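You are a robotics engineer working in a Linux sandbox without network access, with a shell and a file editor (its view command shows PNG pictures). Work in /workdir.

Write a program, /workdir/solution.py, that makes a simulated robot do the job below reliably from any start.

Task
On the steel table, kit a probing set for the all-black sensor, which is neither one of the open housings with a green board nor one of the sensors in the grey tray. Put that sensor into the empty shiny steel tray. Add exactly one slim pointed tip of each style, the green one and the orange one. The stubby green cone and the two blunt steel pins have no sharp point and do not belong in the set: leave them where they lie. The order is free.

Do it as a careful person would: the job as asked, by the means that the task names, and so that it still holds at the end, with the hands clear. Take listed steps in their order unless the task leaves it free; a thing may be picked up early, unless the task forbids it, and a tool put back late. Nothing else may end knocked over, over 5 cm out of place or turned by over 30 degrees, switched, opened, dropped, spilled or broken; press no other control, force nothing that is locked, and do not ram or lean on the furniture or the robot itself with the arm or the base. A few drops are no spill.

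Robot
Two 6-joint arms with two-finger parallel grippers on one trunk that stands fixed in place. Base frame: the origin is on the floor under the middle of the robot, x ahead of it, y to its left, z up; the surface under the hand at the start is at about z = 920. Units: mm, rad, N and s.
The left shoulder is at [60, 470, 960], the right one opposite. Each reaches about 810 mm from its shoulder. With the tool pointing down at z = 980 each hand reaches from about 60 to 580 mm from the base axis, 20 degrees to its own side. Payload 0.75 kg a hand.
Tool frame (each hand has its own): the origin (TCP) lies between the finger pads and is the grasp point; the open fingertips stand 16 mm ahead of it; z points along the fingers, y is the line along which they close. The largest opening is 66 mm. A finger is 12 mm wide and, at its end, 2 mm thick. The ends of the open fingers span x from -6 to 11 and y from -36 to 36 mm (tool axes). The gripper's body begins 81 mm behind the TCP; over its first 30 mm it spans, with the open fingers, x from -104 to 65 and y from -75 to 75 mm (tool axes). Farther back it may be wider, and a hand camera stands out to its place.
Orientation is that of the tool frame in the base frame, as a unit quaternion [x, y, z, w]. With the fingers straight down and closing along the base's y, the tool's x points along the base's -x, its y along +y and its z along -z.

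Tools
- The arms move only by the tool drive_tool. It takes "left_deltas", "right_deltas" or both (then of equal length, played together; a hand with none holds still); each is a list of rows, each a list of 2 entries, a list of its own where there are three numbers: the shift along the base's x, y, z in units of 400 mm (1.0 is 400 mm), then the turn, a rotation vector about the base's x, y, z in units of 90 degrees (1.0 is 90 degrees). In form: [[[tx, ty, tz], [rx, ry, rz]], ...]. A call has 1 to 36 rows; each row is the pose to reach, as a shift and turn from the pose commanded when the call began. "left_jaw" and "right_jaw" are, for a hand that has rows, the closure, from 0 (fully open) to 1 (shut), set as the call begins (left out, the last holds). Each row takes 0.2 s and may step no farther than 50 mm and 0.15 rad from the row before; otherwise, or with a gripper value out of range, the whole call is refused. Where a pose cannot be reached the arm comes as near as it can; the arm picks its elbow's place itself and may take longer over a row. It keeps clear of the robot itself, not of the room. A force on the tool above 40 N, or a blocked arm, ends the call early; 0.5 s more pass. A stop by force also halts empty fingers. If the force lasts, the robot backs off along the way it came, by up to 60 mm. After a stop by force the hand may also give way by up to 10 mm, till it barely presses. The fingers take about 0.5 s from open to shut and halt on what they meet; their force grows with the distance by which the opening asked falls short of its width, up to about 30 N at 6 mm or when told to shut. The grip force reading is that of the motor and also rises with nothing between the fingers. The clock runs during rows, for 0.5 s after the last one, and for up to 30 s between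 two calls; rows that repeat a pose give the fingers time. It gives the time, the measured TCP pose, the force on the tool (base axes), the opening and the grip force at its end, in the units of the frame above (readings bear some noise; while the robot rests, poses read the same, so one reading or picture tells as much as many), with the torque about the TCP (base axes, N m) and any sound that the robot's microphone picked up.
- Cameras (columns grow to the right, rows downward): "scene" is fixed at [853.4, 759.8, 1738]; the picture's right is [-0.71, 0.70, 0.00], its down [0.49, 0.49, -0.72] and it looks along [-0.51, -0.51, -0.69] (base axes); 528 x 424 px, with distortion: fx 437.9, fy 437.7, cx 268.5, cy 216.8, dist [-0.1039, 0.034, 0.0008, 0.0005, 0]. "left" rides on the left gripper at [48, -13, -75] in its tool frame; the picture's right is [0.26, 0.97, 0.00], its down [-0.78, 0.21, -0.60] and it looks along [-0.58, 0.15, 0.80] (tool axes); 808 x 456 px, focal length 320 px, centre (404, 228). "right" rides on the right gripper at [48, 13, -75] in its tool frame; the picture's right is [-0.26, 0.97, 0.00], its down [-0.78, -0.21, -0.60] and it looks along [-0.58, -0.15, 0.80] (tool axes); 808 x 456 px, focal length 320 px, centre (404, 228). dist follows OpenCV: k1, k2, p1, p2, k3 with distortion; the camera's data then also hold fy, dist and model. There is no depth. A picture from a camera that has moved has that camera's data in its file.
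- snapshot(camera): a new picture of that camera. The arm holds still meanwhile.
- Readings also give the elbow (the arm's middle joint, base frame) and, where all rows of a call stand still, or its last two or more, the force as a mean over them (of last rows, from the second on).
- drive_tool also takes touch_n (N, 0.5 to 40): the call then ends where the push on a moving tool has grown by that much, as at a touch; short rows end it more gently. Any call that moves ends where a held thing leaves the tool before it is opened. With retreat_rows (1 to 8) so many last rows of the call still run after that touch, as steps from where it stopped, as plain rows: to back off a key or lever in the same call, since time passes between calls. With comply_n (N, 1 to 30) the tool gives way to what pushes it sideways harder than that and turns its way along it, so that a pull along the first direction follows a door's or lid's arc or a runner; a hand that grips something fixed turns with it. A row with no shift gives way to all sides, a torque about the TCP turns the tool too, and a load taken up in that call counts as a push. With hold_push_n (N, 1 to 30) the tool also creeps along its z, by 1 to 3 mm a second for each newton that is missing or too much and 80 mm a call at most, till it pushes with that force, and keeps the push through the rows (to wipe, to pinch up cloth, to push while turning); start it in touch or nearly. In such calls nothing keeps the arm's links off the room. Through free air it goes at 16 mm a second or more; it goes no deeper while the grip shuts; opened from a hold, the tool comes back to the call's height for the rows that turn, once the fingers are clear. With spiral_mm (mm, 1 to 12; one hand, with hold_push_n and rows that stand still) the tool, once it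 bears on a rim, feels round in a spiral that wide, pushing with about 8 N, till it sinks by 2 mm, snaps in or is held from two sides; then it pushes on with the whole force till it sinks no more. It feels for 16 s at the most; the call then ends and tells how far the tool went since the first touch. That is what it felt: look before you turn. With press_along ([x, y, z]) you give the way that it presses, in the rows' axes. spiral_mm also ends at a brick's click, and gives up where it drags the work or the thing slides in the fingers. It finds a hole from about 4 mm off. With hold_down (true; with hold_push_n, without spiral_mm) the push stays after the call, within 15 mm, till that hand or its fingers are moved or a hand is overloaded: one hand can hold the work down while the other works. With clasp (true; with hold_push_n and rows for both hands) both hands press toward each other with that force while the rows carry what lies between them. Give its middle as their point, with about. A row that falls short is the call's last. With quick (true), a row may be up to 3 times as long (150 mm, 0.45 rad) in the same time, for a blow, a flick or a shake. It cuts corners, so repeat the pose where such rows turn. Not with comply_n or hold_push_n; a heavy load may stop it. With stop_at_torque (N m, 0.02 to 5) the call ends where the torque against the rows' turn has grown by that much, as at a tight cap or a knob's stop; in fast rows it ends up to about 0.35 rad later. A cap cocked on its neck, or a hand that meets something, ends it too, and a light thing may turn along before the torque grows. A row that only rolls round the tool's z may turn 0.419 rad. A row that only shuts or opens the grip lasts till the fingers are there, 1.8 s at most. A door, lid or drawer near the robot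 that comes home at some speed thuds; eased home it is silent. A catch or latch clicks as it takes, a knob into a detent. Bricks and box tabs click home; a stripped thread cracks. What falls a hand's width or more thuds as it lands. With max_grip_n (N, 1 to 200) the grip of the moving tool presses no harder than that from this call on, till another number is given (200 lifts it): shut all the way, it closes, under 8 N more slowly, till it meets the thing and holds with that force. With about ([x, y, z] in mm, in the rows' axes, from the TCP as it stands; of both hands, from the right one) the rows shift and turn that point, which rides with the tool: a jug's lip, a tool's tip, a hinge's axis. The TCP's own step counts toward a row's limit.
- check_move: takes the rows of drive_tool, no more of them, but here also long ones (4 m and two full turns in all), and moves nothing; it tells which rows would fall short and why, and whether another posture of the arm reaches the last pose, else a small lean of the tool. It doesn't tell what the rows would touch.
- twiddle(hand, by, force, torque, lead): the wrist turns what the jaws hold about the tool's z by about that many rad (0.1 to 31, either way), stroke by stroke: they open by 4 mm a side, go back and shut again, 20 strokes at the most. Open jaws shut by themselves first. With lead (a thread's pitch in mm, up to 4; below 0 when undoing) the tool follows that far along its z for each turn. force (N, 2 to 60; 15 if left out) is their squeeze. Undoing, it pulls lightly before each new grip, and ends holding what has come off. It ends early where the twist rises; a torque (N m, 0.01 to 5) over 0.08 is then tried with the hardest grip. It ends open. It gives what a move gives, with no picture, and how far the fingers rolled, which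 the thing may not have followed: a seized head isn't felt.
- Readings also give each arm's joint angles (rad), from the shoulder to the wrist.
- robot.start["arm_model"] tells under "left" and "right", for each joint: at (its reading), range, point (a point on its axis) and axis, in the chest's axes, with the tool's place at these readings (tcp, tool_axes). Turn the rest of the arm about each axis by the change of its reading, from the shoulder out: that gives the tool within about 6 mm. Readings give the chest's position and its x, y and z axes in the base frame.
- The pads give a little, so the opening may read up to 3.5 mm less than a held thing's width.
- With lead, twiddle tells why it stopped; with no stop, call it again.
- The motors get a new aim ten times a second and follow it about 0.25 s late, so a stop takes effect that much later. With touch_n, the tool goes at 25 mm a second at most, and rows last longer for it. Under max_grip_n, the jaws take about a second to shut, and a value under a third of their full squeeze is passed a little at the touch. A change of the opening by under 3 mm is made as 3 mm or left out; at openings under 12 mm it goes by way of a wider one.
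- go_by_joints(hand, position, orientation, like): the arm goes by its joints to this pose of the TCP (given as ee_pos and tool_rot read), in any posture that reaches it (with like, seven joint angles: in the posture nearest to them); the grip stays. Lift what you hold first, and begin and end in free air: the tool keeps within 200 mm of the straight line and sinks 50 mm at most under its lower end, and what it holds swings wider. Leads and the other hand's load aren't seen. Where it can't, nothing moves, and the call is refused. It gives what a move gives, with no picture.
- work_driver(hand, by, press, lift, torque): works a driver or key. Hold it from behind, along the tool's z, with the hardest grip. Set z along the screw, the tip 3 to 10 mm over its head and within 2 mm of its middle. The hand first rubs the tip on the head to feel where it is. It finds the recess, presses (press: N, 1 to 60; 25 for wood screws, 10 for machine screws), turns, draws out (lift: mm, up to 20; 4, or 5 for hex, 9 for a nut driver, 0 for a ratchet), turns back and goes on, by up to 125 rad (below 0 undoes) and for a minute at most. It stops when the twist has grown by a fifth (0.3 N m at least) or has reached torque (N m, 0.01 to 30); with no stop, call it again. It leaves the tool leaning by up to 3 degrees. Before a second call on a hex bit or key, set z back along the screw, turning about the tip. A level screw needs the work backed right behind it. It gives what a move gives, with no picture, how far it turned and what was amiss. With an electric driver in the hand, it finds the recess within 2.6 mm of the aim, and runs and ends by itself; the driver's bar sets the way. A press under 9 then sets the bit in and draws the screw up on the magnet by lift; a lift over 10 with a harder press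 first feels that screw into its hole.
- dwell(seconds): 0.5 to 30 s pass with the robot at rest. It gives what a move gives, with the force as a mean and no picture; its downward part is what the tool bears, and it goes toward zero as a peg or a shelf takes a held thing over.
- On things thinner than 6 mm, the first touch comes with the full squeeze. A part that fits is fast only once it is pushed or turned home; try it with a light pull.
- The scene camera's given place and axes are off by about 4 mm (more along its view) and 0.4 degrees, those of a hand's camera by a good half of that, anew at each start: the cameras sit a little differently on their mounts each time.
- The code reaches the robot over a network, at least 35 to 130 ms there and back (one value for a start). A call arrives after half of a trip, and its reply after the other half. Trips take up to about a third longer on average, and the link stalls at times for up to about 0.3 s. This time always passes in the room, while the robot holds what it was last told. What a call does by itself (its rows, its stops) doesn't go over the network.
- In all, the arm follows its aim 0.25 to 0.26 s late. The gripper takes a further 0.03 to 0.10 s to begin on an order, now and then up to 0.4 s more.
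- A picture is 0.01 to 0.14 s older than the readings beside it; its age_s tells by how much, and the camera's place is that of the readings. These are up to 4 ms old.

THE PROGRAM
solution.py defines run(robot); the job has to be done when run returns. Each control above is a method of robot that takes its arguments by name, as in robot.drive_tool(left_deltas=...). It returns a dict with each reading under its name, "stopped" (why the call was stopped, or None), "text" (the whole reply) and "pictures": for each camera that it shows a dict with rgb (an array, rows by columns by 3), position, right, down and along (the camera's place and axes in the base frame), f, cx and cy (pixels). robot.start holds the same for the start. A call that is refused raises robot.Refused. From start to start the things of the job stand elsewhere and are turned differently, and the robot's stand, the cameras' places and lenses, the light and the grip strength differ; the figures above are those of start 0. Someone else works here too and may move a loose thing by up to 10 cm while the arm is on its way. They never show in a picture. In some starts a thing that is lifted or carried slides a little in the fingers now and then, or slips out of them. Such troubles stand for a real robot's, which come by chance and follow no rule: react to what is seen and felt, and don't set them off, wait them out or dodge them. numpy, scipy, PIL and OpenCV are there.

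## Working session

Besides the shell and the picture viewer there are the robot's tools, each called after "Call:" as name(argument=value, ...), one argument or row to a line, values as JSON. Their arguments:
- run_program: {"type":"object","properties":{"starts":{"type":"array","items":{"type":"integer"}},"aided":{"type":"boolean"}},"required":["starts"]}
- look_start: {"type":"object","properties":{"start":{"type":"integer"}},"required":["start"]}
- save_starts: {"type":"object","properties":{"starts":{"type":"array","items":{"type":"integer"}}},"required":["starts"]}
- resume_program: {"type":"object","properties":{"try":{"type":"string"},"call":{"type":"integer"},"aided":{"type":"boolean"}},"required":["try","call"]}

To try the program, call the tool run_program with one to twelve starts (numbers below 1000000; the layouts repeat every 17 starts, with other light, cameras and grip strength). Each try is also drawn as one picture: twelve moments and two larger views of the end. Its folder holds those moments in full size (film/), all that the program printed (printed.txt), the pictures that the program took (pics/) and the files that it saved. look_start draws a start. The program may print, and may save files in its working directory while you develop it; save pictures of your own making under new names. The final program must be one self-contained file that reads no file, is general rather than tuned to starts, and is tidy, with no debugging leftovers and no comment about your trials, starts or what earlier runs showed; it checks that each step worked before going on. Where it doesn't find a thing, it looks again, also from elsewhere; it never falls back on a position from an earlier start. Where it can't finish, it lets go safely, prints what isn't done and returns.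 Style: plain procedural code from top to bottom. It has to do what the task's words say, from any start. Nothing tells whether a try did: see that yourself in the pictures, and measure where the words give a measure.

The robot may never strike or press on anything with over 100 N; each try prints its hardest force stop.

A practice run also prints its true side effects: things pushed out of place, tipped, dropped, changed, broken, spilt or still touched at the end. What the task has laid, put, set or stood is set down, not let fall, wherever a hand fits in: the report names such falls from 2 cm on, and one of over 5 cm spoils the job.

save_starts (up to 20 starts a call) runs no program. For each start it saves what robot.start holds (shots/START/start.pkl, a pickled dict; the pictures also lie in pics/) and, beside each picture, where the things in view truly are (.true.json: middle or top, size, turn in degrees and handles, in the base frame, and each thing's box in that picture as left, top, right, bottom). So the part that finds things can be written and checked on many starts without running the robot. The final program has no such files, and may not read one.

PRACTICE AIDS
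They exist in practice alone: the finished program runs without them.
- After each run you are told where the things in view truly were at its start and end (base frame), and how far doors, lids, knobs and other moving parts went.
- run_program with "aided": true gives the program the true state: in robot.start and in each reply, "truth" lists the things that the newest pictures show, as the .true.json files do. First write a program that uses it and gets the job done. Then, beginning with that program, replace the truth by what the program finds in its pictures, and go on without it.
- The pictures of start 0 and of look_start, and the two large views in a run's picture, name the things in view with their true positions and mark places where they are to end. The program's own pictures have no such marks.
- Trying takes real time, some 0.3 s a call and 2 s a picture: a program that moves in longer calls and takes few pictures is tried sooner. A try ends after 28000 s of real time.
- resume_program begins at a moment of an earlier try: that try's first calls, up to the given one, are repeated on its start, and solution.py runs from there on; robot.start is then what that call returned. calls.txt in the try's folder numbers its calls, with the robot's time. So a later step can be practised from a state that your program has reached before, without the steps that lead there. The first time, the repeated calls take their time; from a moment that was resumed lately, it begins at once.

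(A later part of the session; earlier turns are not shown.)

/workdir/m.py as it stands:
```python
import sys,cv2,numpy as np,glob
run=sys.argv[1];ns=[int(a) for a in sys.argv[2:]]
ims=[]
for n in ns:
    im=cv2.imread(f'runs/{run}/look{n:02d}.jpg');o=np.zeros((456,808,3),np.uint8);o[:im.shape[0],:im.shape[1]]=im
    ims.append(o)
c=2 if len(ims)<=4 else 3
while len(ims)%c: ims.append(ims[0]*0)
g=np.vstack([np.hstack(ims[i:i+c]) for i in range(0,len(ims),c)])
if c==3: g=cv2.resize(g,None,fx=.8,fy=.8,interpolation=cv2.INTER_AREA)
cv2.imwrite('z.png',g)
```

Call:
run_program(
  starts=[0,1,2,3,4,11],
)

```text
start 0: the program ran to its end; ended at 173 s after 112 calls; force stops 0; side effects: none; picture: runs/009_start0/film.png
truly, at the start (base frame, mm): pressure sensor middle [656.0, 286.0, 957.0], turned -84.0 degrees; steel tray middle [355.0, 0.0, 945.0], turned 165.0 degrees; dosing nozzle middle [510.0, -167.0, 927.0], turned 0.0 degrees; dosing nozzle middle [410.0, -167.0, 927.0], turned 0.0 degrees; tumbling cone middle [684.0, 46.0, 932.0], turned 23.0 degrees; eight millimetre gauge pin middle [631.0, -163.0, 925.0], turned 0.0 degrees; nine millimetre gauge pin middle [371.0, 227.0, 926.0], turned 0.0 degrees
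truly, at the end (base frame, mm): pressure sensor middle [700.0, 243.0, 957.0], turned -84.0 degrees; steel tray middle [355.0, -1.0, 945.0], turned 166.0 degrees; dosing nozzle middle [349.0, -32.0, 931.0], turned -9.0 degrees; dosing nozzle middle [307.0, -23.0, 931.0], turned -16.0 degrees; tumbling cone middle [684.0, 46.0, 932.0], turned 23.0 degrees; eight millimetre gauge pin middle [631.0, -163.0, 925.0], turned 0.0 degrees; nine millimetre gauge pin middle [371.0, 227.0, 926.0], turned 0.0 degrees; staked housing middle [590.0, -435.0, 937.0], turned -95.0 degrees; returned sensor middle [590.0, -610.0, 961.0], turned 1.0 degrees; returned sensor middle [710.0, -610.0, 961.0], turned 2.0 degrees; incoming tray middle [710.0, -610.0, 930.0], turned 0.0 degrees; staked housing middle [730.0, -465.0, 937.0], turned -94.0 degrees
1070.] miss [-0.2  0.8 -3.2] [-0.2  0.3 -0.2] stretch 577.0 gap 65.9
   move r 10 [ 330. -470. 1110.] miss [ 0.   0.9 -0.9] [0.2 0.2 0.2] stretch 460.0 gap 65.9
   move l 12 [ 591.  149. 1090.] miss [-0.9 -3.7  2.8] [-0.5  0.  -0. ] stretch 544.0 gap 65.9
  look 30 t=134 left sensor: NONE 0.46/0.59/0.00 0.44/0.53/0.00 0.42/1.00/0.00
   move l 13 [ 264.   11. 1125.] miss [-2.3  0.6 -1.2] [-0.7  0.7  0.1] stretch 580.0 gap 65.9
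  look 31 t=138 left sensor: NONE 0.50/1.00/0.00 0.48/0.70/0.00 0.47/1.00/0.00
   move l 27 [ 599.  528. 1125.] miss [2.1 0.7 0.4] [ 0.8 -0.3  0.2] stretch 582.0 gap 65.9
  look 32 t=146 left sensor: NONE 0.44/1.00/0.00 0.44/1.00/0.00 0.42/1.00/0.00
=== kit sensor 5
   move l 13 [ 330.  470. 1110.] miss [0.3 3.2 0.3] [ 0.2  0.2 -0.3] stretch 448.0 gap 65.9
  look 33 t=150 wide sensor: [691.7 239.4 920. ] yaw -84 tilt 0.0 score 0.77 share 1.00
   move l 9 [ 570.  271. 1090.] miss [ 0.3 -2.7  2. ] [-0.4  0.1 -0.3] stretch 556.0 gap 65.9
  look 34 t=154 left sensor: [706.5 248.5 921.9] yaw -86 tilt 1.1 score 0.67 share 1.00 moved [14.8  9.1  1.9]
      twist [ 6.4 -1.5 -5.9] shift [-1.8  5.7 -1.4]
  grasp [700. 248. 991.] lean 47.0 cost 0.9
   move l 6 [ 669.  260. 1038.] miss [-1.9  1.4 -3.9] [0.3 0.2 0.1] stretch 543.0 gap 65.9
   move l 1 [ 669.  260. 1021.] miss [-1.3 -1.3 -2. ] [-0.5  0.4 -0. ] stretch 537.0 gap 65.9
  look 35 t=159 left sensor: NONE 0.53/0.46/0.00 0.50/0.45/0.00 0.49/0.51/0.99
   move l 2 [ 668.  259. 1037.] miss [-3.2  2.3  1.1] [-0.1  0.1  0.2] stretch 543.0 gap 65.9
   move l 6 [ 581.  277. 1090.] miss [-3.3 -1.3  2.5] [-0.6  0.1 -0.4] stretch 561.0 gap 65.9
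  look 36 t=164 left sensor: [704.4 247.4 919.4] yaw -86 tilt 0.3 score 0.67 share 1.00 moved [ 0.9  0.3 -0.6]
      twist [ 6.4 -1.2 -5.9] shift [-1.8  5.7 -0.2]
  grasp [700. 249. 991.] lean 47.0 cost 0.9
   move l 6 [ 669.  260. 1037.] miss [ 0.7 -0.1 -0.1] [ 0.1 -0.1  0. ] stretch 542.0 gap 65.9
   move l 1 [ 669.  260. 1021.] miss [-0.3 -0.1 -1.1] [-0.3 -0.2 -0.1] stretch 536.0 gap 65.9
  look 37 t=169 left sensor: [862.9  28.4 918.3] yaw -3 tilt 1.0 score 0.52 share 0.55 moved [ 159.3 -219.    -1.7]
      twist [ 6.9 -2.1 -5.8] shift [-1.8  5.7  0.4]
   move l 3 [ 669.  261. 1070.] miss [-0.6 -0.4  0.2] [-0.3  0.1 -0. ] stretch 554.0 gap 43.9
   move l 9 [ 330.  470. 1110.] miss [2.5 0.6 2.4] [ 0.  -0.4 -0.3] stretch 446.0 gap 43.9
END [5, 1, 1] looks 37 clock 173.4 force 31 cpu 16 [[-488.0, -166.0], [48.0, 49.0], [-6.0, 52.0]]
Not in the tray: sensor

start 1: the program ran to its end; ended at 120 s after 76 calls; force stops 0; side effects: none; picture: runs/009_start1/film.png
truly, at the start (base frame, mm): pressure sensor middle [623.0, 149.0, 957.0], turned -175.0 degrees; steel tray middle [330.0, -14.0, 945.0], turned -8.0 degrees; dosing nozzle middle [510.0, -217.0, 927.0], turned 0.0 degrees; dosing nozzle middle [410.0, -217.0, 927.0], turned 0.0 degrees; tumbling cone middle [706.0, 11.0, 932.0], turned -169.0 degrees; eight millimetre gauge pin middle [631.0, -213.0, 925.0], turned 0.0 degrees; nine millimetre gauge pin middle [371.0, 177.0, 926.0], turned 0.0 degrees
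truly, at the end (base frame, mm): pressure sensor middle [308.0, 13.0, 961.0], turned 151.0 degrees; steel tray middle [324.0, -14.0, 945.0], turned -9.0 degrees; dosing nozzle middle [254.0, -50.0, 931.0], turned -103.0 degrees; dosing nozzle middle [363.0, -67.0, 931.0], turned -15.0 degrees; tumbling cone middle [706.0, 11.0, 932.0], turned -169.0 degrees; eight millimetre gauge pin middle [631.0, -213.0, 925.0], turned 0.0 degrees; nine millimetre gauge pin middle [371.0, 177.0, 926.0], turned 0.0 degrees; staked housing middle [590.0, -485.0, 937.0], turned -95.0 degrees; returned sensor middle [590.0, -660.0, 961.0], turned 1.0 degrees
6 -8.   5. ]
      twist [-0.8  0.4 -3.6] shift [19.2 -6.   1.7]
  grasp [ 530. -238.  936.] lean 1.0 cost 0.4
   move r 11 [ 529. -238.  998.] miss [ 1.  -0.6  0.2] [ 0.1 -0.2 -0.3] stretch 556.0 gap 65.5
   move r 1 [ 529. -238.  988.] miss [ 0.5 -0.2 -1. ] [0.2 0.  0.1] stretch 551.0 gap 65.5
  look 20 t=89 right orange tip: [ 529.5 -234.9  928.9] yaw 90 tilt 0.2 score 1.00 share 1.00 moved [-0.9  5.8  0.9]
      twist [-1.   0.4 -3.6] shift [19.2 -6.   0.8]
  off [-5.8  0.4 -3.7]
   move r 4 [ 529. -232.  943.] miss [0.5 1.1 0.1] [-0.  -0.2  0. ] stretch 537.0 gap 37.4
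  look 21 t=90 right orange tip: [ 531.1 -234.7  927.2] yaw 89 tilt 0.0 score 1.02 share 1.00 moved [ 1.6  0.4 -0.8]
      twist [-0.9  0.4 -3.6] shift [19.2 -6.   1.6]
  off at grasp [ 0.7 -1.1  0.9]
   move r 2 [ 531. -232.  934.] miss [-0.5  1.   4.8] [ 0.3 -0.3  0.1] stretch 536.0 gap 38.2
  gripped orange tip 13.7 [ 4.2 -0.  10.6]
   move r 3 [ 529. -230.  984.] miss [ 1.4 -1.4 -3.6] [-0.1  0.2 -0.2] stretch 553.0 gap 13.7
   move r 2 [ 531. -232. 1019.] miss [-0.1 -0.3 -1.6] [-0.1  0.1 -0. ] stretch 570.0 gap 13.7
   move r 10 [ 296.  -95. 1035.] miss [-0.7  3.6  7. ] [ 0.4 -0.4  0. ] stretch 379.0 gap 13.7
  look 22 t=99 right tray: [354.9 -24.  918.3] yaw 169 tilt 2.1 score 0.73 share 0.52 moved [ 5.8 -4.8 -1.7]
      twist [ 1.2  0.6 -1.5] shift [16.3 -7.8  0.8]
  place [72. 45. 21.] lean 5.0 cost 3.7
   move r 13 [ 271.  -52. 1017.] miss [ 1.9  0.1 -0.6] [-0.5 -0.4 -0. ] stretch 541.0 gap 13.7
  look 23 t=105 right tray: [342.2 -24.3 917. ] yaw 172 tilt 3.0 score 0.75 share 0.27 moved [-6.9 -5.  -3. ]
      twist [-0.6 -1.8 -3.3] shift [18.3  2.5  1.6]
   move r 7 [271. -52. 937.] miss [-0.3  2.3  8. ] [ 0.4 -0.3 -0. ] stretch 498.0 gap 13.7
  set down at [-0.3  2.3  4. ] 4 13.7
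  let go 13.7 [270. -50. 945.]
   move r 4 [ 271.  -49. 1015.] miss [ 1.2 -0.4 -1.4] [-0.4 -0.1 -0.3] stretch 529.0 gap 31.7
   move r 13 [ 255.  -60. 1045.] miss [ 2.3 -0.6 -1.6] [-0.1 -0.2 -0.3] stretch 527.0 gap 65.5
  look 24 t=116 right orange tip: [266.4 -47.2 931.4] yaw -14 tilt 0.2 score 1.01 share 1.00 moved [0.8 1.2 1.4]
      twist [-0.6 -1.6 -3.3] shift [18.3  2.5  0.3]
   move r 2 [ 258.  -61. 1070.] miss [-0.9 -0.1  0.5] [-0.1 -0.1  0.3] stretch 542.0 gap 65.5
   move r 11 [ 330. -470. 1110.] miss [-2.5  1.6  0.5] [-0.1 -0.4  0.2] stretch 434.0 gap 65.5
END [1, 1, 1] looks 24 clock 120.2 force 29 cpu 11 [[15.0, -14.0], [-45.0, 58.0], [77.0, 41.0]]
The sensor and both tips lie in the tray.

start 2: the program ran to its end; ended at 117 s after 74 calls; force stops 0; side effects: none; picture: runs/009_start2/film.png
truly, at the start (base frame, mm): pressure sensor middle [663.0, 250.0, 957.0], turned -40.0 degrees; steel tray middle [452.0, -33.0, 945.0], turned -169.0 degrees; dosing nozzle middle [510.0, -217.0, 927.0], turned 0.0 degrees; dosing nozzle middle [410.0, -217.0, 927.0], turned 0.0 degrees; tumbling cone middle [661.0, -81.0, 932.0], turned -144.0 degrees; eight millimetre gauge pin middle [631.0, -213.0, 925.0], turned 0.0 degrees; nine millimetre gauge pin middle [371.0, 177.0, 926.0], turned 0.0 degrees
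truly, at the end (base frame, mm): pressure sensor middle [426.0, -15.0, 961.0], turned -98.0 degrees; steel tray middle [455.0, -29.0, 945.0], turned -169.0 degrees; dosing nozzle middle [484.0, -75.0, 931.0], turned -76.0 degrees; dosing nozzle middle [401.0, -81.0, 931.0], turned -90.0 degrees; tumbling cone middle [661.0, -81.0, 932.0], turned -144.0 degrees; eight millimetre gauge pin middle [631.0, -213.0, 925.0], turned 0.0 degrees; nine millimetre gauge pin middle [371.0, 177.0, 926.0], turned 0.0 degrees; staked housing middle [590.0, -485.0, 937.0], turned -95.0 degrees; returned sensor middle [590.0, -660.0, 961.0], turned 1.0 degrees; staked housing middle [730.0, -515.0, 937.0], turned -94.0 degrees; returned sensor middle [710.0, -660.0, 961.0], turned 2.0 degrees
[ 5.6 -5.   5.8]
      twist [-0.6 -3.2  0.9] shift [ 0.6  3.2 -4.1]
  grasp [ 512. -219.  936.] lean 1.0 cost 0.4
   move r 10 [ 511. -219.  998.] miss [ 3.7 -1.2  2.2] [ 0.  -1.1 -0.1] stretch 573.0 gap 65.5
   move r 1 [ 511. -219.  988.] miss [-0.6 -0.6 -3.3] [-0.5 -0.  -0.1] stretch 569.0 gap 65.5
  look 20 t=88 right orange tip: [ 510.5 -226.3  927.2] yaw 91 tilt 0.0 score 1.02 share 1.00 moved [-2.  -4.  -0.8]
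      twist [-0.6 -3.2  0.9] shift [ 0.6  3.2 -3.3]
  off [ 3.5  1.1 -2.6]
   move r 4 [ 510. -223.  943.] miss [0.1 1.  3.6] [ 0.1 -0.2 -0.3] stretch 549.0 gap 37.4
  look 21 t=89 right orange tip: [ 509.6 -227.7  927.5] yaw 90 tilt 0.1 score 1.01 share 1.00 moved [-1.  -1.5 -0.5]
      twist [-0.7 -3.2  0.9] shift [ 0.6  3.2 -2.8]
  off at grasp [2.5 1.2 4.1]
   move r 3 [ 509. -225.  934.] miss [-0.1  0.  -0.1] [-0.1 -0.   0.2] stretch 545.0 gap 37.4
  gripped orange tip 13.7 [ 2.9 -0.   6.5]
   move r 3 [ 509. -225.  979.] miss [-0.1 -0.2 -0.8] [ 0.2  0.1 -0.2] stretch 561.0 gap 13.7
   move r 2 [ 509. -225. 1015.] miss [ 0.5  0.5 -1.1] [ 0.1  0.1 -0.3] stretch 576.0 gap 13.7
   move r 10 [ 387.  -92. 1035.] miss [-2.4 -2.6  6.4] [0.3 0.3 0.1] stretch 440.0 gap 13.7
  look 22 t=98 right tray: [457.8 -25.7 924.1] yaw 11 tilt 1.4 score 0.70 share 0.42 moved [ 6.7 -1.7  4.1]
      twist [-0.5 -1.8  1.5] shift [-2.3  3.8 -5.4]
  place [  0. -54.  18.] lean 9.0 cost 12.0
   move r 9 [ 462.  -77. 1014.] miss [ 0.3 -3.3 -0.4] [ 0.3  0.2 -0.7] stretch 579.0 gap 13.7
  look 23 t=103 right tray: [451.  -19.6 917. ] yaw 14 tilt 1.0 score 0.79 share 0.15 moved [-0.1  4.3 -3. ]
      twist [-1.3 -2.6 -0.5] shift [-5.7  0.3 -1.5]
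   move r 7 [462. -77. 934.] miss [ 1.7 -0.4  7.4] [ 0.4 -0.6  0.3] stretch 571.0 gap 13.7
  set down at [ 1.7 -0.4  3.4] 4 13.7
  let go 13.7 [464. -77. 941.]
   move r 4 [ 464.  -76. 1015.] miss [-0.2 -0.6  1. ] [-0.1  0.3 -0.1] stretch 581.0 gap 31.6
   move r 5 [ 430. -103. 1045.] miss [ 0.7 -0.1 -0.1] [-0.4 -0.3 -0.1] stretch 564.0 gap 65.5
  look 24 t=112 right orange tip: [464.4 -75.6 934.5] yaw 14 tilt 0.7 score 1.02 share 1.00 moved [2.2 2.2 4.5]
      twist [-1.6 -1.9 -0.5] shift [-5.7  0.3 -5.5]
   move r 2 [ 430. -103. 1070.] miss [ 0.3  0.3 -3.9] [-0.   0.4 -0.3] stretch 580.0 gap 65.5
   move r 9 [ 330. -470. 1110.] miss [ 1.5 -0.7 -3.5] [-0.2  0.7  0.3] stretch 454.0 gap 65.5
END [1, 1, 1] looks 24 clock 116.7 force 29 cpu 11 [[-31.0, 18.0], [-66.0, -33.0], [1.0, -54.0]]
The sensor and both tips lie in the tray.

start 3: the program ran to its end; ended at 116 s after 75 calls; force stops 0; side effects: none; picture: runs/009_start3/film.png
truly, at the start (base frame, mm): pressure sensor middle [605.0, 283.0, 957.0], turned -83.0 degrees; steel tray middle [345.0, -55.0, 945.0], turned 8.0 degrees; dosing nozzle middle [510.0, -217.0, 927.0], turned 0.0 degrees; dosing nozzle middle [410.0, -217.0, 927.0], turned 0.0 degrees; tumbling cone middle [732.0, -205.0, 932.0], turned -177.0 degrees; eight millimetre gauge pin middle [631.0, -213.0, 925.0], turned 0.0 degrees; nine millimetre gauge pin middle [371.0, 177.0, 926.0], turned 0.0 degrees
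truly, at the end (base frame, mm): pressure sensor middle [303.0, -39.0, 961.0], turned -117.0 degrees; steel tray middle [333.0, -60.0, 945.0], turned 7.0 degrees; dosing nozzle middle [277.0, -114.0, 931.0], turned 32.0 degrees; dosing nozzle middle [360.0, -91.0, 931.0], turned 16.0 degrees; tumbling cone middle [732.0, -205.0, 932.0], turned -177.0 degrees; eight millimetre gauge pin middle [631.0, -213.0, 925.0], turned 0.0 degrees; nine millimetre gauge pin middle [371.0, 177.0, 926.0], turned 0.0 degrees; staked housing middle [590.0, -485.0, 937.0], turned -95.0 degrees; returned sensor middle [590.0, -660.0, 961.0], turned 1.0 degrees
an 1.0 cost 0.4
   move r 10 [ 537. -215. 1014.] miss [-2.  -1.  -0.7] [ 0.1  0.4 -0.3] stretch 574.0 gap 65.6
   move r 1 [ 537. -215.  988.] miss [ 0.8 -1.8 -0.9] [-0.4  0.1  0.1] stretch 563.0 gap 65.6
  look 20 t=85 right orange tip: [ 536.3 -220.8  925.9] yaw 89 tilt 0.1 score 1.02 share 1.00 moved [-1.8 -3.  -2.1]
      twist [-0.2 -0.7  1.2] shift [27.8  5.1 -2.8]
  off [1.1 2.6 0.6]
   move r 4 [ 536. -218.  943.] miss [-0.1  1.7  0.9] [ 0.3 -0.2 -0.1] stretch 543.0 gap 37.6
  look 21 t=87 right orange tip: [ 534.9 -221.7  926.4] yaw 89 tilt 0.0 score 1.02 share 1.00 moved [-1.4 -1.  -1.6]
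      twist [-0.2 -0.7  1.2] shift [27.8  5.1 -1.2]
  off at grasp [2.7 1.3 2.5]
   move r 3 [ 535. -219.  934.] miss [-0.3  0.9  1.8] [0.  0.  0.2] stretch 538.0 gap 37.6
  gripped orange tip 13.6 [3.7 0.  7.2]
   move r 3 [ 537. -218.  980.] miss [ 0.4 -0.5 -0.7] [ 0.1  0.2 -0.2] stretch 555.0 gap 13.6
   move r 2 [ 537. -219. 1016.] miss [ 0.2  0.1 -0.1] [ 0.1 -0.1  0. ] stretch 571.0 gap 13.6
   move r 11 [ 307. -117. 1035.] miss [ 0.  -1.1  2.9] [ 0.2  0.3 -0.1] stretch 364.0 gap 13.6
  look 22 t=96 right tray: [360.7 -44.6 927.5] yaw 7 tilt 1.3 score 0.68 share 0.44 moved [-3.6 -0.8  7.5]
      twist [-1.  -1.7  1.6] shift [30.1  7.1 -8.5]
  place [-63. -54.  17.] lean 5.0 cost 5.2
   move r 11 [ 309. -105. 1013.] miss [-0.2  0.1  0. ] [ 0.  -0.1  0.1] stretch 497.0 gap 13.6
  look 23 t=101 right tray: [366.2 -42.8 914.5] yaw 8 tilt 0.2 score 0.72 share 0.42 moved [ 1.8  0.9 -5.5]
      twist [-1.2 -1.8  0.8] shift [27.2  7.4 -3. ]
   move r 8 [ 309. -105.  933.] miss [0.1 0.4 3.5] [ 0.3 -0.2 -0.1] stretch 458.0 gap 13.6
   move r 1 [ 309. -105.  928.] miss [0.6 0.7 8.3] [ 1.1 -0.3  0.2] stretch 456.0 gap 13.6
  set down at [ 0.6  0.7 -0.7] 9 13.6
  let go 13.6 [ 309. -105.  937.]
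   move r 4 [ 311. -103. 1015.] miss [-0.5 -0.2 -2.7] [-0.3  0.2  0.3] stretch 493.0 gap 31.6
   move r 10 [ 300. -118. 1045.] miss [ 1.5  0.5 -1.3] [ 0.1  0.1 -0.4] stretch 496.0 gap 65.6
  look 24 t=112 right orange tip: [ 309.1 -109.6  931.4] yaw 121 tilt 0.1 score 1.00 share 1.00 moved [-2.4 -1.6  1.4]
      twist [-1.3 -1.7  0.8] shift [27.2  7.4 -4.3]
   move r 2 [ 301. -118. 1070.] miss [-0.4  0.   0.2] [ 0.2 -0.1 -0.3] stretch 513.0 gap 65.6
   move r 10 [ 330. -470. 1110.] miss [-2.7  1.  -1.3] [-0.  -0.4  0.3] stretch 433.0 gap 65.6
END [1, 1, 1] looks 24 clock 116.4 force 29 cpu 11 [[-36.0, 22.0], [24.0, -44.0], [-63.0, -58.0]]
The sensor and both tips lie in the tray.

start 4: the program ran to its end; ended at 116 s after 73 calls; force stops 0; side effects: none; picture: runs/009_start4/film.png
truly, at the start (base frame, mm): pressure sensor middle [688.0, 233.0, 957.0], turned 151.0 degrees; steel tray middle [383.0, 69.0, 945.0], turned -12.0 degrees; dosing nozzle middle [560.0, -167.0, 927.0], turned 0.0 degrees; dosing nozzle middle [460.0, -167.0, 927.0], turned 0.0 degrees; tumbling cone middle [684.0, 50.0, 932.0], turned -82.0 degrees; eight millimetre gauge pin middle [681.0, -163.0, 925.0], turned 0.0 degrees; nine millimetre gauge pin middle [421.0, 227.0, 926.0], turned 0.0 degrees
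truly, at the end (base frame, mm): pressure sensor middle [347.0, 96.0, 961.0], turned 119.0 degrees; steel tray middle [373.0, 71.0, 945.0], turned -13.0 degrees; dosing nozzle middle [408.0, 52.0, 931.0], turned -17.0 degrees; dosing nozzle middle [293.0, 48.0, 931.0], turned -1.0 degrees; tumbling cone middle [684.0, 50.0, 932.0], turned -82.0 degrees; eight millimetre gauge pin middle [681.0, -163.0, 925.0], turned 0.0 degrees; nine millimetre gauge pin middle [421.0, 227.0, 926.0], turned 0.0 degrees; staked housing middle [640.0, -435.0, 937.0], turned -95.0 degrees; returned sensor middle [640.0, -610.0, 961.0], turned 1.0 degrees
19.1 10.1]
      twist [ 1.8 -5.   3.5] shift [ 2.6 15.9  1. ]
  grasp [ 563. -162.  937.] lean 24.0 cost 4.0
   move r 11 [ 560. -180. 1001.] miss [ 0.8 -0.7  0.2] [-0.2 -0.4  0.1] stretch 580.0 gap 65.8
   move r 1 [ 560. -180.  985.] miss [-0.9 -0.2  0.7] [0.1 0.3 0.1] stretch 574.0 gap 65.8
  look 20 t=86 right orange tip: [ 564.  -167.8  934.6] yaw 89 tilt 1.1 score 1.00 share 1.00 moved [ 0.1 -6.6  6.6]
      twist [ 0.7 -4.8  3.6] shift [ 2.6 15.9 -5.3]
  off [ 3.7 -1.7 -7.1]
   move r 4 [ 563. -169.  944.] miss [ 0.1 -1.7 -2.7] [-0.1  0.3 -0.4] stretch 568.0 gap 37.7
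  look 21 t=88 right orange tip: [ 564.8 -171.7  928.1] yaw 89 tilt 0.5 score 0.94 share 1.00 moved [ 0.9 -3.   0.1]
      twist [ 0.3 -4.9  3.6] shift [ 2.6 15.9 -5.4]
  off at grasp [ 0.2 -1.1 -3.1]
   move r 2 [ 564. -172.  935.] miss [-0.8  1.3  3.5] [ 0.1 -0.1 -0. ] stretch 564.0 gap 38.2
  gripped orange tip 13.8 [4.2 0.  8.7]
   move r 3 [ 564. -172.  983.] miss [ 1.3 -1.  -1. ] [-0.3 -0.5 -0.4] stretch 578.0 gap 13.8
   move r 2 [ 565. -173. 1017.] miss [-0.3 -0.2  9.9] [ 0.2 -0.7 -0.1] stretch 579.0 gap 13.8
   move r 11 [ 339.   -3. 1035.] miss [-1.  -1.7  1.3] [ 0.1  0.1 -0.2] stretch 472.0 gap 13.8
  look 22 t=97 right tray: [385.9  73.  906.1] yaw 166 tilt 2.1 score 0.79 share 0.50 moved [ -5.   -1.8 -13.9]
      twist [ 0.2 -6.9  6. ] shift [ 6.1 16.   7. ]
  place [-36.  27.  20.] lean 25.0 cost 5.7
   move r 7 [ 420.   41. 1016.] miss [-1.6  0.  -1.8] [-0.1  0.2 -0. ] stretch 580.0 gap 13.8
  look 23 t=102 right tray: [387.2  74.2 923.5] yaw 170 tilt 0.4 score 0.78 share 0.26 moved [-3.7 -0.6  3.5]
      twist [-0.2 -6.7  4.3] shift [ 9.2 16.2  3.5]
   move r 7 [420.  41. 936.] miss [2.3 1.3 9.2] [ 1.1 -0.9 -0.3] stretch 559.0 gap 13.8
  set down at [2.3 1.3 5.2] 4 13.8
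  let go 13.8 [423.  42. 945.]
   move r 4 [ 426.   41. 1015.] miss [-0.6  0.3 -2.8] [-0.3  0.3 -0.1] stretch 579.0 gap 31.8
   move r 4 [ 385.   -3. 1045.] miss [-0.5 -0.4 -3.5] [-0.5  0.1  0.2] stretch 570.0 gap 65.8
  look 24 t=111 right orange tip: [416.2  45.5 934.9] yaw 74 tilt 0.8 score 1.00 share 1.00 moved [-7.2  3.5  4.9]
      twist [-0.9 -6.2  4.4] shift [ 9.2 16.2 -0.6]
   move r 2 [ 384.   -3. 1070.] miss [-0.4 -0.3 -0.7] [-0.2  0.2 -0.2] stretch 582.0 gap 65.8
   move r 11 [ 330. -470. 1110.] miss [ 2.  -0.6 -1.3] [ 0.3  0.2 -0. ] stretch 450.0 gap 65.8
END [1, 1, 1] looks 24 clock 115.7 force 36 cpu 10 [[27.0, -21.0], [75.0, 42.0], [-30.0, 25.0]]
The sensor and both tips lie in the tray.

start 11: the program ran to its end; ended at 129 s after 84 calls; force stops 0; side effects: none; picture: runs/009_start11/film.png
truly, at the start (base frame, mm): pressure sensor middle [634.0, 251.0, 957.0], turned -77.0 degrees; steel tray middle [430.0, 37.0, 945.0], turned 163.0 degrees; dosing nozzle middle [510.0, -117.0, 927.0], turned 0.0 degrees; dosing nozzle middle [410.0, -117.0, 927.0], turned 0.0 degrees; tumbling cone middle [602.0, 74.0, 932.0], turned -168.0 degrees; eight millimetre gauge pin middle [631.0, -113.0, 925.0], turned 0.0 degrees; nine millimetre gauge pin middle [371.0, 277.0, 926.0], turned 0.0 degrees
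truly, at the end (base frame, mm): pressure sensor middle [392.0, 60.0, 961.0], turned -101.0 degrees; steel tray middle [418.0, 42.0, 945.0], turned 163.0 degrees; dosing nozzle middle [458.0, 21.0, 931.0], turned -15.0 degrees; dosing nozzle middle [334.0, 16.0, 931.0], turned -16.0 degrees; tumbling cone middle [602.0, 74.0, 932.0], turned -168.0 degrees; eight millimetre gauge pin middle [631.0, -113.0, 925.0], turned 0.0 degrees; returned sensor middle [590.0, -560.0, 961.0], turned 1.0 degrees; staked housing middle [590.0, -385.0, 937.0], turned -95.0 degrees; returned sensor middle [710.0, -560.0, 961.0], turned 2.0 degrees; incoming tray middle [710.0, -560.0, 930.0], turned 0.0 degrees
.6]
      twist [ 4.   0.1 -1. ] shift [-1.9 -1.7  0.8]
  grasp [ 505. -128.  936.] lean 15.0 cost 1.6
   move r 9 [ 503. -139. 1016.] miss [-2.7 -0.1  3.7] [ 0.2 -0.2  0.5] stretch 580.0 gap 65.7
   move r 1 [ 503. -139.  987.] miss [ -1.4  -1.4 -15.2] [-1.1  1.1  0. ] stretch 572.0 gap 65.7
  look 24 t=99 right orange tip: [ 505.5 -135.2  930.5] yaw 90 tilt 0.5 score 1.01 share 1.00 moved [ 0.6 -6.6  2.5]
      twist [ 3.5  0.1 -1. ] shift [-1.9 -1.7 -1.6]
  off [ -0.1  -3.4 -20.5]
   move r 3 [ 505. -135.  943.] miss [-0.7 -1.2 -1.2] [-0.2  0.1  0.1] stretch 561.0 gap 37.6
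  look 25 t=101 right orange tip: [ 506.  -136.8  927.6] yaw 90 tilt 0.3 score 0.98 share 1.00 moved [ 0.5 -1.3 -0.4]
      twist [ 3.3  0.1 -1. ] shift [-1.9 -1.7 -1.2]
  off at grasp [-0.  -1.2 -0.8]
   move r 2 [ 506. -136.  935.] miss [-1.9 -0.7  1.7] [-0.   0.2 -0.1] stretch 557.0 gap 38.3
  gripped orange tip 13.9 [ 2.9 -0.   7.6]
   move r 3 [ 503. -136.  981.] miss [3.3 1.  5.6] [ 0.6 -1.2  0.2] stretch 572.0 gap 13.9
   move r 2 [ 507. -135. 1016.] miss [ 0.  -1.   9.3] [ 0.4 -0.8 -0.4] stretch 580.0 gap 13.9
   move r 10 [ 372.  -38. 1035.] miss [-0.1 -0.4  3.8] [ 0.   0.1 -0.1] stretch 475.0 gap 13.9
  look 26 t=110 right tray: [423.9  36.6 915. ] yaw 163 tilt 1.2 score 0.79 share 0.51 moved [-5.7  1.8 -5. ]
      twist [ 2.4 -0.7 -0.2] shift [ 3.1 -2.6  4.1]
  place [-45.  27.  19.] lean 24.0 cost 7.1
   move r 7 [ 465.   -4. 1015.] miss [-1.7  1.9  2.2] [ 0.2 -0.4  0.3] stretch 582.0 gap 13.9
  look 27 t=114 right tray: [425.5  36.  921.8] yaw 165 tilt 0.4 score 0.76 share 0.25 moved [-4.2  1.3  1.8]
      twist [ 2.  -0.6 -1.3] shift [ 6.7 -3.9  2.4]
   move r 7 [465.  -4. 935.] miss [ 2.6 -1.1  7.8] [ 1.3 -0.9 -0.4] stretch 569.0 gap 13.5
  set down at [ 2.6 -1.1  3.8] 4 13.5
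  let go 13.5 [468.  -5. 943.]
   move r 4 [ 470.   -7. 1015.] miss [0.6 0.6 6.9] [ 0.2 -0.8  0.1] stretch 580.0 gap 31.7
   move r 5 [ 421.  -50. 1045.] miss [-2.6 -2.3 -5. ] [-0.7  0.6 -0.2] stretch 559.0 gap 65.7
  look 28 t=124 right orange tip: [460.6   0.2 934.2] yaw 75 tilt 0.8 score 1.00 share 1.00 moved [-7.6  4.7  4.2]
      twist [ 1.4 -0.2 -1.3] shift [ 6.7 -3.9 -0.8]
   move r 2 [ 419.  -52. 1070.] miss [0.7 0.7 0.2] [ 0.3 -0.4 -0.1] stretch 574.0 gap 65.7
   move r 10 [ 330. -470. 1110.] miss [-0.9  1.5  3.9] [ 0.2  0.  -0.1] stretch 439.0 gap 65.7
END [1, 1, 1] looks 28 clock 128.6 force 33 cpu 11 [[31.0, -10.0], [81.0, 57.0], [-39.0, 26.0]]
The sensor and both tips lie in the tray.
```

```bash
cd /workdir && head -60 runs/009_start0/printed.txt | cut -c1-190; echo ......; head -75 runs/009_start11/printed.txt | cut -c1-190; python m.py 009_start0 6 7 8 9 35 37
```

```text
  look 1 t=0 wide tray: [349.5  -1.4 920.2] yaw 165 tilt 0.0 score 0.61 share 1.00
  look 2 t=0 wide sensor: [647.5 283.1 920. ] yaw -84 tilt 0.0 score 0.74 share 1.00
  look 3 t=0 wide green tip: [ 400.  -184.2  928. ] yaw -86 tilt 0.0 score 0.64 share 1.00
  look 4 t=0 wide orange tip: [ 501.6 -184.2  928. ] yaw 97 tilt 0.0 score 0.77 share 1.00
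=== kit sensor 1
   move r 10 [ 330. -470. 1110.] miss [-1.3 -0.4  0. ] [-0.1 -0.1  0. ] stretch 442.0 gap 65.9
   move l 17 [ 280.   82. 1080.] miss [ 1.1 -0.3  0.1] [-0.2  0.4 -0.1] stretch 496.0 gap 65.9
  look 5 t=10 left tray: [349.4  -8.1 923.1] yaw 170 tilt 4.9 score 0.72 share 0.64 moved [-0.2 -6.8  3.1]
      twist [ 2.9 -3.9 -5.7] shift [-1.8  5.7 -3.4]
   move l 10 [ 553.  302. 1090.] miss [-5.5 -1.8 -1.3] [-0.3  0.1 -0.5] stretch 569.0 gap 65.9
  look 6 t=12 left sensor: [666.1 282.8 923.2] yaw -85 tilt 2.4 score 0.69 share 1.00 moved [18.7 -0.3  3.2]
      twist [ 4.9 -2.6 -5.8] shift [-1.8  5.7 -3.7]
  grasp [661. 289. 991.] lean 33.0 cost 0.0
   move l 5 [ 638.  298. 1037.] miss [ -1.1   0.3 -10.2] [-0.1  1.2 -0.3] stretch 558.0 gap 65.9
   move l 1 [ 638.  298. 1029.] miss [-0.3  0.8  4. ] [ 0.1 -0.4 -0.1] stretch 554.0 gap 65.9
  look 7 t=17 left sensor: [705.8 246.9 920.5] yaw -86 tilt 1.4 score 0.61 share 0.83 moved [ 43.1 -41.9   0.5]
      twist [ 6.2 -3.1 -5.8] shift [-1.8  5.7 -3.7]
  grasp [703. 251. 991.] lean 47.0 cost 1.1
   move l 4 [ 672.  262. 1021.] miss [-0.4  1.8 -5.3] [0.4 0.5 0. ] stretch 545.0 gap 43.9
  look 8 t=19 left sensor: NONE 0.49/0.36/0.00 0.48/0.38/0.00 0.48/0.55/0.99
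   move l 2 [ 672.  264. 1037.] miss [-2.9  0.7  7.6] [-0.1 -0.1 -0.1] stretch 552.0 gap 65.9
   move l 6 [ 585.  279. 1090.] miss [-2.8  1.1  4.3] [-0.1 -0.5  0.1] stretch 569.0 gap 65.9
  look 9 t=25 left sensor: [708.5 246.7 921.2] yaw -86 tilt 1.0 score 0.67 share 1.00 moved [ 1.7 -2.7  1.2]
      twist [ 6.2 -2.1 -5.8] shift [-1.8  5.7 -2.6]
  grasp [702. 248. 991.] lean 47.0 cost 1.0
   move l 6 [ 671.  260. 1037.] miss [-0.7  0.5 -1.3] [0.3 0.1 0. ] stretch 547.0 gap 65.9
   move l 1 [ 671.  260. 1021.] miss [-0.1  0.3 -0.5] [ 0.4 -0.1  0.1] stretch 541.0 gap 65.9
  look 10 t=29 left sensor: [857.3  30.5 921.4] yaw -7 tilt 0.9 score 0.52 share 0.55 moved [ 151.8 -216.5    1.4]
      twist [ 6.9 -2.7 -5.8] shift [-1.8  5.7 -3.4]
=== kit sensor 2
   move l 5 [ 589.  152. 1090.] miss [-1.7  1.6  4.5] [ 0.  -0.3 -0.1] stretch 544.0 gap 65.9
  look 11 t=34 left sensor: NONE 0.45/1.00/0.00 0.41/1.00/0.00 0.41/1.00/0.00
   move l 13 [ 263.   13. 1125.] miss [-1.4  0.9 -0.7] [-0.6  0.8  0.3] stretch 580.0 gap 65.9
  look 12 t=38 left sensor: NONE 0.51/0.29/0.00 0.51/0.28/0.00 0.51/0.28/0.00
   move l 27 [ 596.  530. 1125.] miss [0.3 3.6 0.4] [ 0.9 -0.7  0.4] stretch 582.0 gap 65.9
  look 13 t=45 left sensor: NONE 0.44/1.00/0.00 0.44/1.00/0.00 0.44/1.00/0.00
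=== kit sensor 3
   move l 13 [ 330.  470. 1110.] miss [ 0.2  3.  -0.5] [ 0.3  0.  -0.6] stretch 450.0 gap 65.9
  look 14 t=49 wide sensor: [691.7 239.4 920. ] yaw -84 tilt 0.0 score 0.77 share 1.00
   move l 9 [ 570.  271. 1090.] miss [-1.5 -1.4  2.6] [-0.1 -0.2 -0.2] stretch 557.0 gap 65.9
  look 15 t=53 left sensor: [707.1 248.4 920.6] yaw -86 tilt 1.0 score 0.68 share 1.00 moved [15.4  9.   0.6]
      twist [ 6.4 -1.8 -5.8] shift [-1.8  5.7 -2. ]
  grasp [701. 248. 991.] lean 47.0 cost 0.9
   move l 6 [ 670.  260. 1037.] miss [-0.6 -0.7 -8.8] [0.5 1.1 0.1] stretch 545.0 gap 65.9
   move l 1 [ 670.  260. 1021.] miss [ 0.5  1.6 -1.2] [-0.1 -0.2 -0.1] stretch 539.0 gap 65.9
  look 16 t=58 left sensor: [858.6  28.1 919.3] yaw 0 tilt 0.8 score 0.55 share 0.56 moved [ 154.2 -218.9   -0.7]
      twist [ 6.9 -2.5 -5.8] shift [-1.8  5.7 -1.6]
=== kit green tip 1
   move l 3 [ 671.  262. 1070.] miss [0.1 2.3 4.4] [ 0.2 -0.5  0.5] stretch 558.0 gap 43.9
   move l 9 [ 330.  470. 1110.] miss [2.2 1.1 1.8] [-0.1 -0.1  0.2] stretch 448.0 gap 43.9
   move r 12 [ 280.  -84. 1080.] miss [-1.2  0.7 -1.5] [-0.4 -0.1 -0.1] stretch 495.0 gap 65.9
  look 17 t=66 right tray: [348.8 -12.3 906.8] yaw 161 tilt 5.6 score 0.70 share 0.66 moved [ -0.7 -10.9 -13.2]
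      twist [-0.6 -5.6  4. ] shift [-10.8   7.4   6.5]
   move r 5 [ 385. -191. 1045.] miss [-0.8 -0.8 -0.7] [-0.1 -0.3 -0.1] stretch 525.0 gap 65.9
  look 18 t=68 right green tip: [ 402.3 -174.8  931.2] yaw 89 tilt 0.4 score 0.96 share 1.00 moved [2.3 9.4 3.2]
      twist [-0.9 -5.4  4. ] shift [-10.8   7.4   3.5]
  grasp [ 402. -172.  936.] lean 1.0 cost 0.3
   move r 8 [ 401. -172. 1014.] miss [3.  0.9 1.1] [ 0.5 -0.8 -0.2] stretch 528.0 gap 65.9
   move r 1 [ 401. -172.  988.] miss [-0.5  0.  -2.8] [-0.3  0.2 -0. ] stretch 516.0 gap 65.9
  look 19 t=73 right green tip: [ 398.4 -178.6  930.2] yaw 89 tilt 0.2 score 1.02 share 1.00 moved [-3.4 -3.2  2.2]
......
  look 1 t=0 wide tray: [429.7  34.7 920. ] yaw 163 tilt 0.0 score 0.55 share 1.00
  look 2 t=0 wide sensor: [633.5 247.2 920. ] yaw -78 tilt 0.0 score 0.69 share 1.00
  look 3 t=0 wide green tip: [ 410.6 -132.9  928. ] yaw 86 tilt 0.0 score 0.74 share 1.00
  look 4 t=0 wide orange tip: [ 509.9 -131.4  928. ] yaw -72 tilt 0.0 score 0.75 share 1.00
=== kit sensor 1
   move r 10 [ 330. -470. 1110.] miss [ 2.2  2.1 -2. ] [-0.2 -0.1  0. ] stretch 442.0 gap 66.0
   move l 17 [ 348.  106. 1080.] miss [-3.1 -0.  -1.2] [-0.1 -0.   0.2] stretch 511.0 gap 66.0
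  look 5 t=10 left tray: [434.2  40.9 917.4] yaw 165 tilt 1.9 score 0.72 share 0.70 moved [ 4.6  6.2 -2.6]
      twist [-1.7  0.9 -1.3] shift [-0.5  0.7  1.9]
   move l 8 [ 549.  269. 1090.] miss [4.2 1.6 4.4] [-0.1  0.4  0.4] stretch 568.0 gap 66.0
  look 6 t=13 left sensor: [632.3 248.1 918.4] yaw -76 tilt 0.4 score 0.74 share 1.00 moved [-1.2  0.9 -1.6]
      twist [-1.4  1.1 -1.3] shift [-0.5  0.7  3.9]
  grasp [630. 250. 991.] lean 33.0 cost 0.0
   move l 6 [ 607.  258. 1029.] miss [ 2.5 -1.2  2.3] [-0.2  0.1  0.3] stretch 530.0 gap 66.0
  look 7 t=17 left sensor: NONE 0.36/0.37/0.00 0.35/0.85/0.00 0.34/0.33/0.00
   move l 5 [ 548.  271. 1090.] miss [4.8 2.8 1.8] [ 0.1 -0.4  0. ] stretch 564.0 gap 66.0
  look 8 t=21 left sensor: [599.8 203.5 920.9] yaw -76 tilt 0.9 score 0.72 share 0.86 moved [-31.9 -45.7   0.9]
      twist [-0.6  0.7 -1.3] shift [-0.5  0.7  3.6]
  grasp [599. 207. 991.] lean 33.0 cost 0.0
   move l 6 [ 578.  219. 1037.] miss [ 3.2  3.8 -1.3] [0.1 0.1 0.3] stretch 524.0 gap 66.0
   move l 1 [ 578.  219. 1029.] miss [ 1.1 -1.6  0.8] [-0.  -0.1 -0.2] stretch 520.0 gap 66.0
  look 9 t=26 left sensor: [598.1 203.4 920.8] yaw -76 tilt 0.2 score 0.65 share 0.54 moved [-2.9 -2.4  0.8]
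      twist [-0.8  0.7 -1.3] shift [-0.5  0.7  2.8]
  off [ 1.  -2.7 -3.5]
   move l 4 [596. 204. 991.] miss [-1.2 -2.   2.2] [ 0.1 -0.2  0. ] stretch 527.0 gap 43.9
  look 10 t=28 left sensor: [598.6 203.8 919. ] yaw -79 tilt 1.5 score 0.61 share 0.50 moved [ 0.6  0.7 -1. ]
      twist [-0.5  2.3 -1.3] shift [-0.5  0.7  3.8]
  off at grasp [3.1 2.7 1.9]
  gripped sensor 17.5 [ 7.5 -0.   9.7]
   move l 3 [ 596.  201. 1040.] miss [ 0.6 -0.7 -1.5] [ 0.3  0.5 -0.1] stretch 546.0 gap 17.5
   move l 2 [ 597.  200. 1078.] miss [ 0.3 -0.4 -2. ] [ 0.1  0.1 -0.3] stretch 566.0 gap 17.5
   move l 10 [ 319.  151. 1078.] miss [-0.6  1.6 -7.5] [ 0.5  0.4 -0. ] stretch 386.0 gap 17.5
  look 11 t=36 left tray: [420.6  32.2 916.7] yaw 162 tilt 2.2 score 0.73 share 0.24 moved [-9.1 -2.5 -3.3]
      twist [-0.6  0.1  0. ] shift [-0.   1.   2.8]
  place [36. -9. 77.] lean 32.0 cost 2.8
   move l 1 [ 319.  153. 1079.] miss [-1.6 -0.8 -4.6] [-0.1  0.1 -0.4] stretch 388.0 gap 17.5
   move l 7 [ 398.   54. 1073.] miss [ 3.2  3.7 -1.4] [ 0.2 -0.2  0.5] stretch 516.0 gap 17.5
  look 12 t=39 left tray: [431.6  37.5 917.8] yaw 163 tilt 0.8 score 0.81 share 0.22 moved [ 2.   2.8 -2.2]
      twist [-0.2 -0.6  0.5] shift [-3.9 -3.3  4.8]
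   move l 7 [398.  54. 993.] miss [-0.5  0.7  5.8] [-0.3 -0.5 -0.1] stretch 477.0 gap 17.2
  set down at [-0.5  0.7  1.8] 4 17.2
  let go 17.2 [397.  54. 999.]
   move l 3 [ 397.   54. 1044.] miss [3.4 2.6 1. ] [ 0.2 -0.3  0.3] stretch 498.0 gap 32.3
   move l 8 [ 361.   87. 1090.] miss [2.3 0.2 0. ] [-0.1 -0.3 -0.2] stretch 570.0 gap 66.0
  look 13 t=50 left sensor: [404.5  55.1 927. ] yaw -99 tilt 0.8 score 0.76 share 1.00 moved [7.2 0.2 5. ]
      twist [-0.8 -0.1  0.5] shift [-3.9 -3.3 -0.3]
=== kit green tip 1
   move l 9 [ 330.  470. 1110.] miss [ 7.9 -1.8 -2. ] [ 0.3  0.7 -0.3] stretch 445.0 gap 66.0
   move r 13 [ 353.  -42. 1080.] miss [ 0.  -1.3 -3.4] [-1.1  0.4 -0.1] stretch 555.0 gap 66.0
  look 14 t=56 right tray: [427.9  30.5 914.6] yaw 165 tilt 2.2 score 0.72 share 0.63 moved [-1.7 -4.3 -5.4]
      twist [ 1.7 -1.4 -1.3] shift [-4.   1.4  1.3]
   move r 4 [ 396. -141. 1045.] miss [-3.1 -4.1 -0.7] [-0.5  0.4  0.1] stretch 557.0 gap 66.0
  look 15 t=58 right green tip: [ 406.1 -130.3  929.4] yaw 90 tilt 0.2 score 1.01 share 1.00 moved [-4.5  2.7  1.4]
      twist [ 1.5 -1.4 -1.3] shift [-4.   1.4 -0.1]
  grasp [ 406. -128.  936.] lean 1.0 cost 0.3
   move r 8 [ 405. -128. 1014.] miss [-1.4 -3.9 -5.8] [-1.1 -0.3 -0.3] stretch 554.0 gap 66.0
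   move r 1 [ 405. -128.  988.] miss [-4.8 -4.1 -9. ] [-1.   0.9  0.4] stretch 542.0 gap 66.0
  look 16 t=64 right green tip: [ 405.1 -134.   929.2] yaw 90 tilt 0.1 score 1.03 share 1.00 moved [-0.8 -3.3  1.2]
      twist [ 1.3 -1.3 -1.3] shift [-4.   1.4 -1.3]
  off [ -1.2  -4.6 -10.4]
   move r 3 [ 405. -131.  943.] miss [-4.3 -3.6 -7.7] [-0.8  1.1 -0. ] stretch 523.0 gap 38.0
  look 17 t=65 right green tip: [ 405.2 -134.   927.5] yaw 90 tilt 0.1 score 1.00 share 0.93 moved [ 0.1  0.1 -0.5]
      twist [ 1.2 -1.4 -1.3] shift [-4.   1.4 -0.8]
  off at grasp [-3.6 -4.5 -7.2]
  grasp [ 405. -131.  936.] lean 1.0 cost 0.3
   move r 3 [ 404. -131.  988.] miss [-5.8 -4.5 -1.1] [-0.1  0.1 -0.3] stretch 539.0 gap 38.0
  look 18 t=67 right green tip: [ 405.2 -134.3  928.4] yaw 90 tilt 0.1 score 1.02 share 1.00 moved [-0.  -0.3  0.4]
      twist [ 1.1 -1.4 -1.3] shift [-4.   1.4 -1.2]
  off [-4.3 -5.9 -1.5]
   move r 4 [ 405. -131.  943.] miss [-4.9 -1.8 -3.2] [-0.5  0.4  0.1] stretch 522.0 gap 38.0
  look 19 t=69 right green tip: [ 405.3 -134.3  927.5] yaw 90 tilt 0.1 score 1.00 share 1.00 moved [ 0.2  0.1 -0.5]
      twist [ 1.  -1.4 -1.3] shift [-4.   1.4 -0.6]
  off at grasp [-1.8 -5.1 -2.6]
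   move r 2 [ 405. -131.  934.] miss [-3.2 -1.   0.9] [-0.4  0.7  0.8] stretch 519.0 gap 38.6
  gripped green tip 13.9 [ 2.9 -0.   7.3]
```

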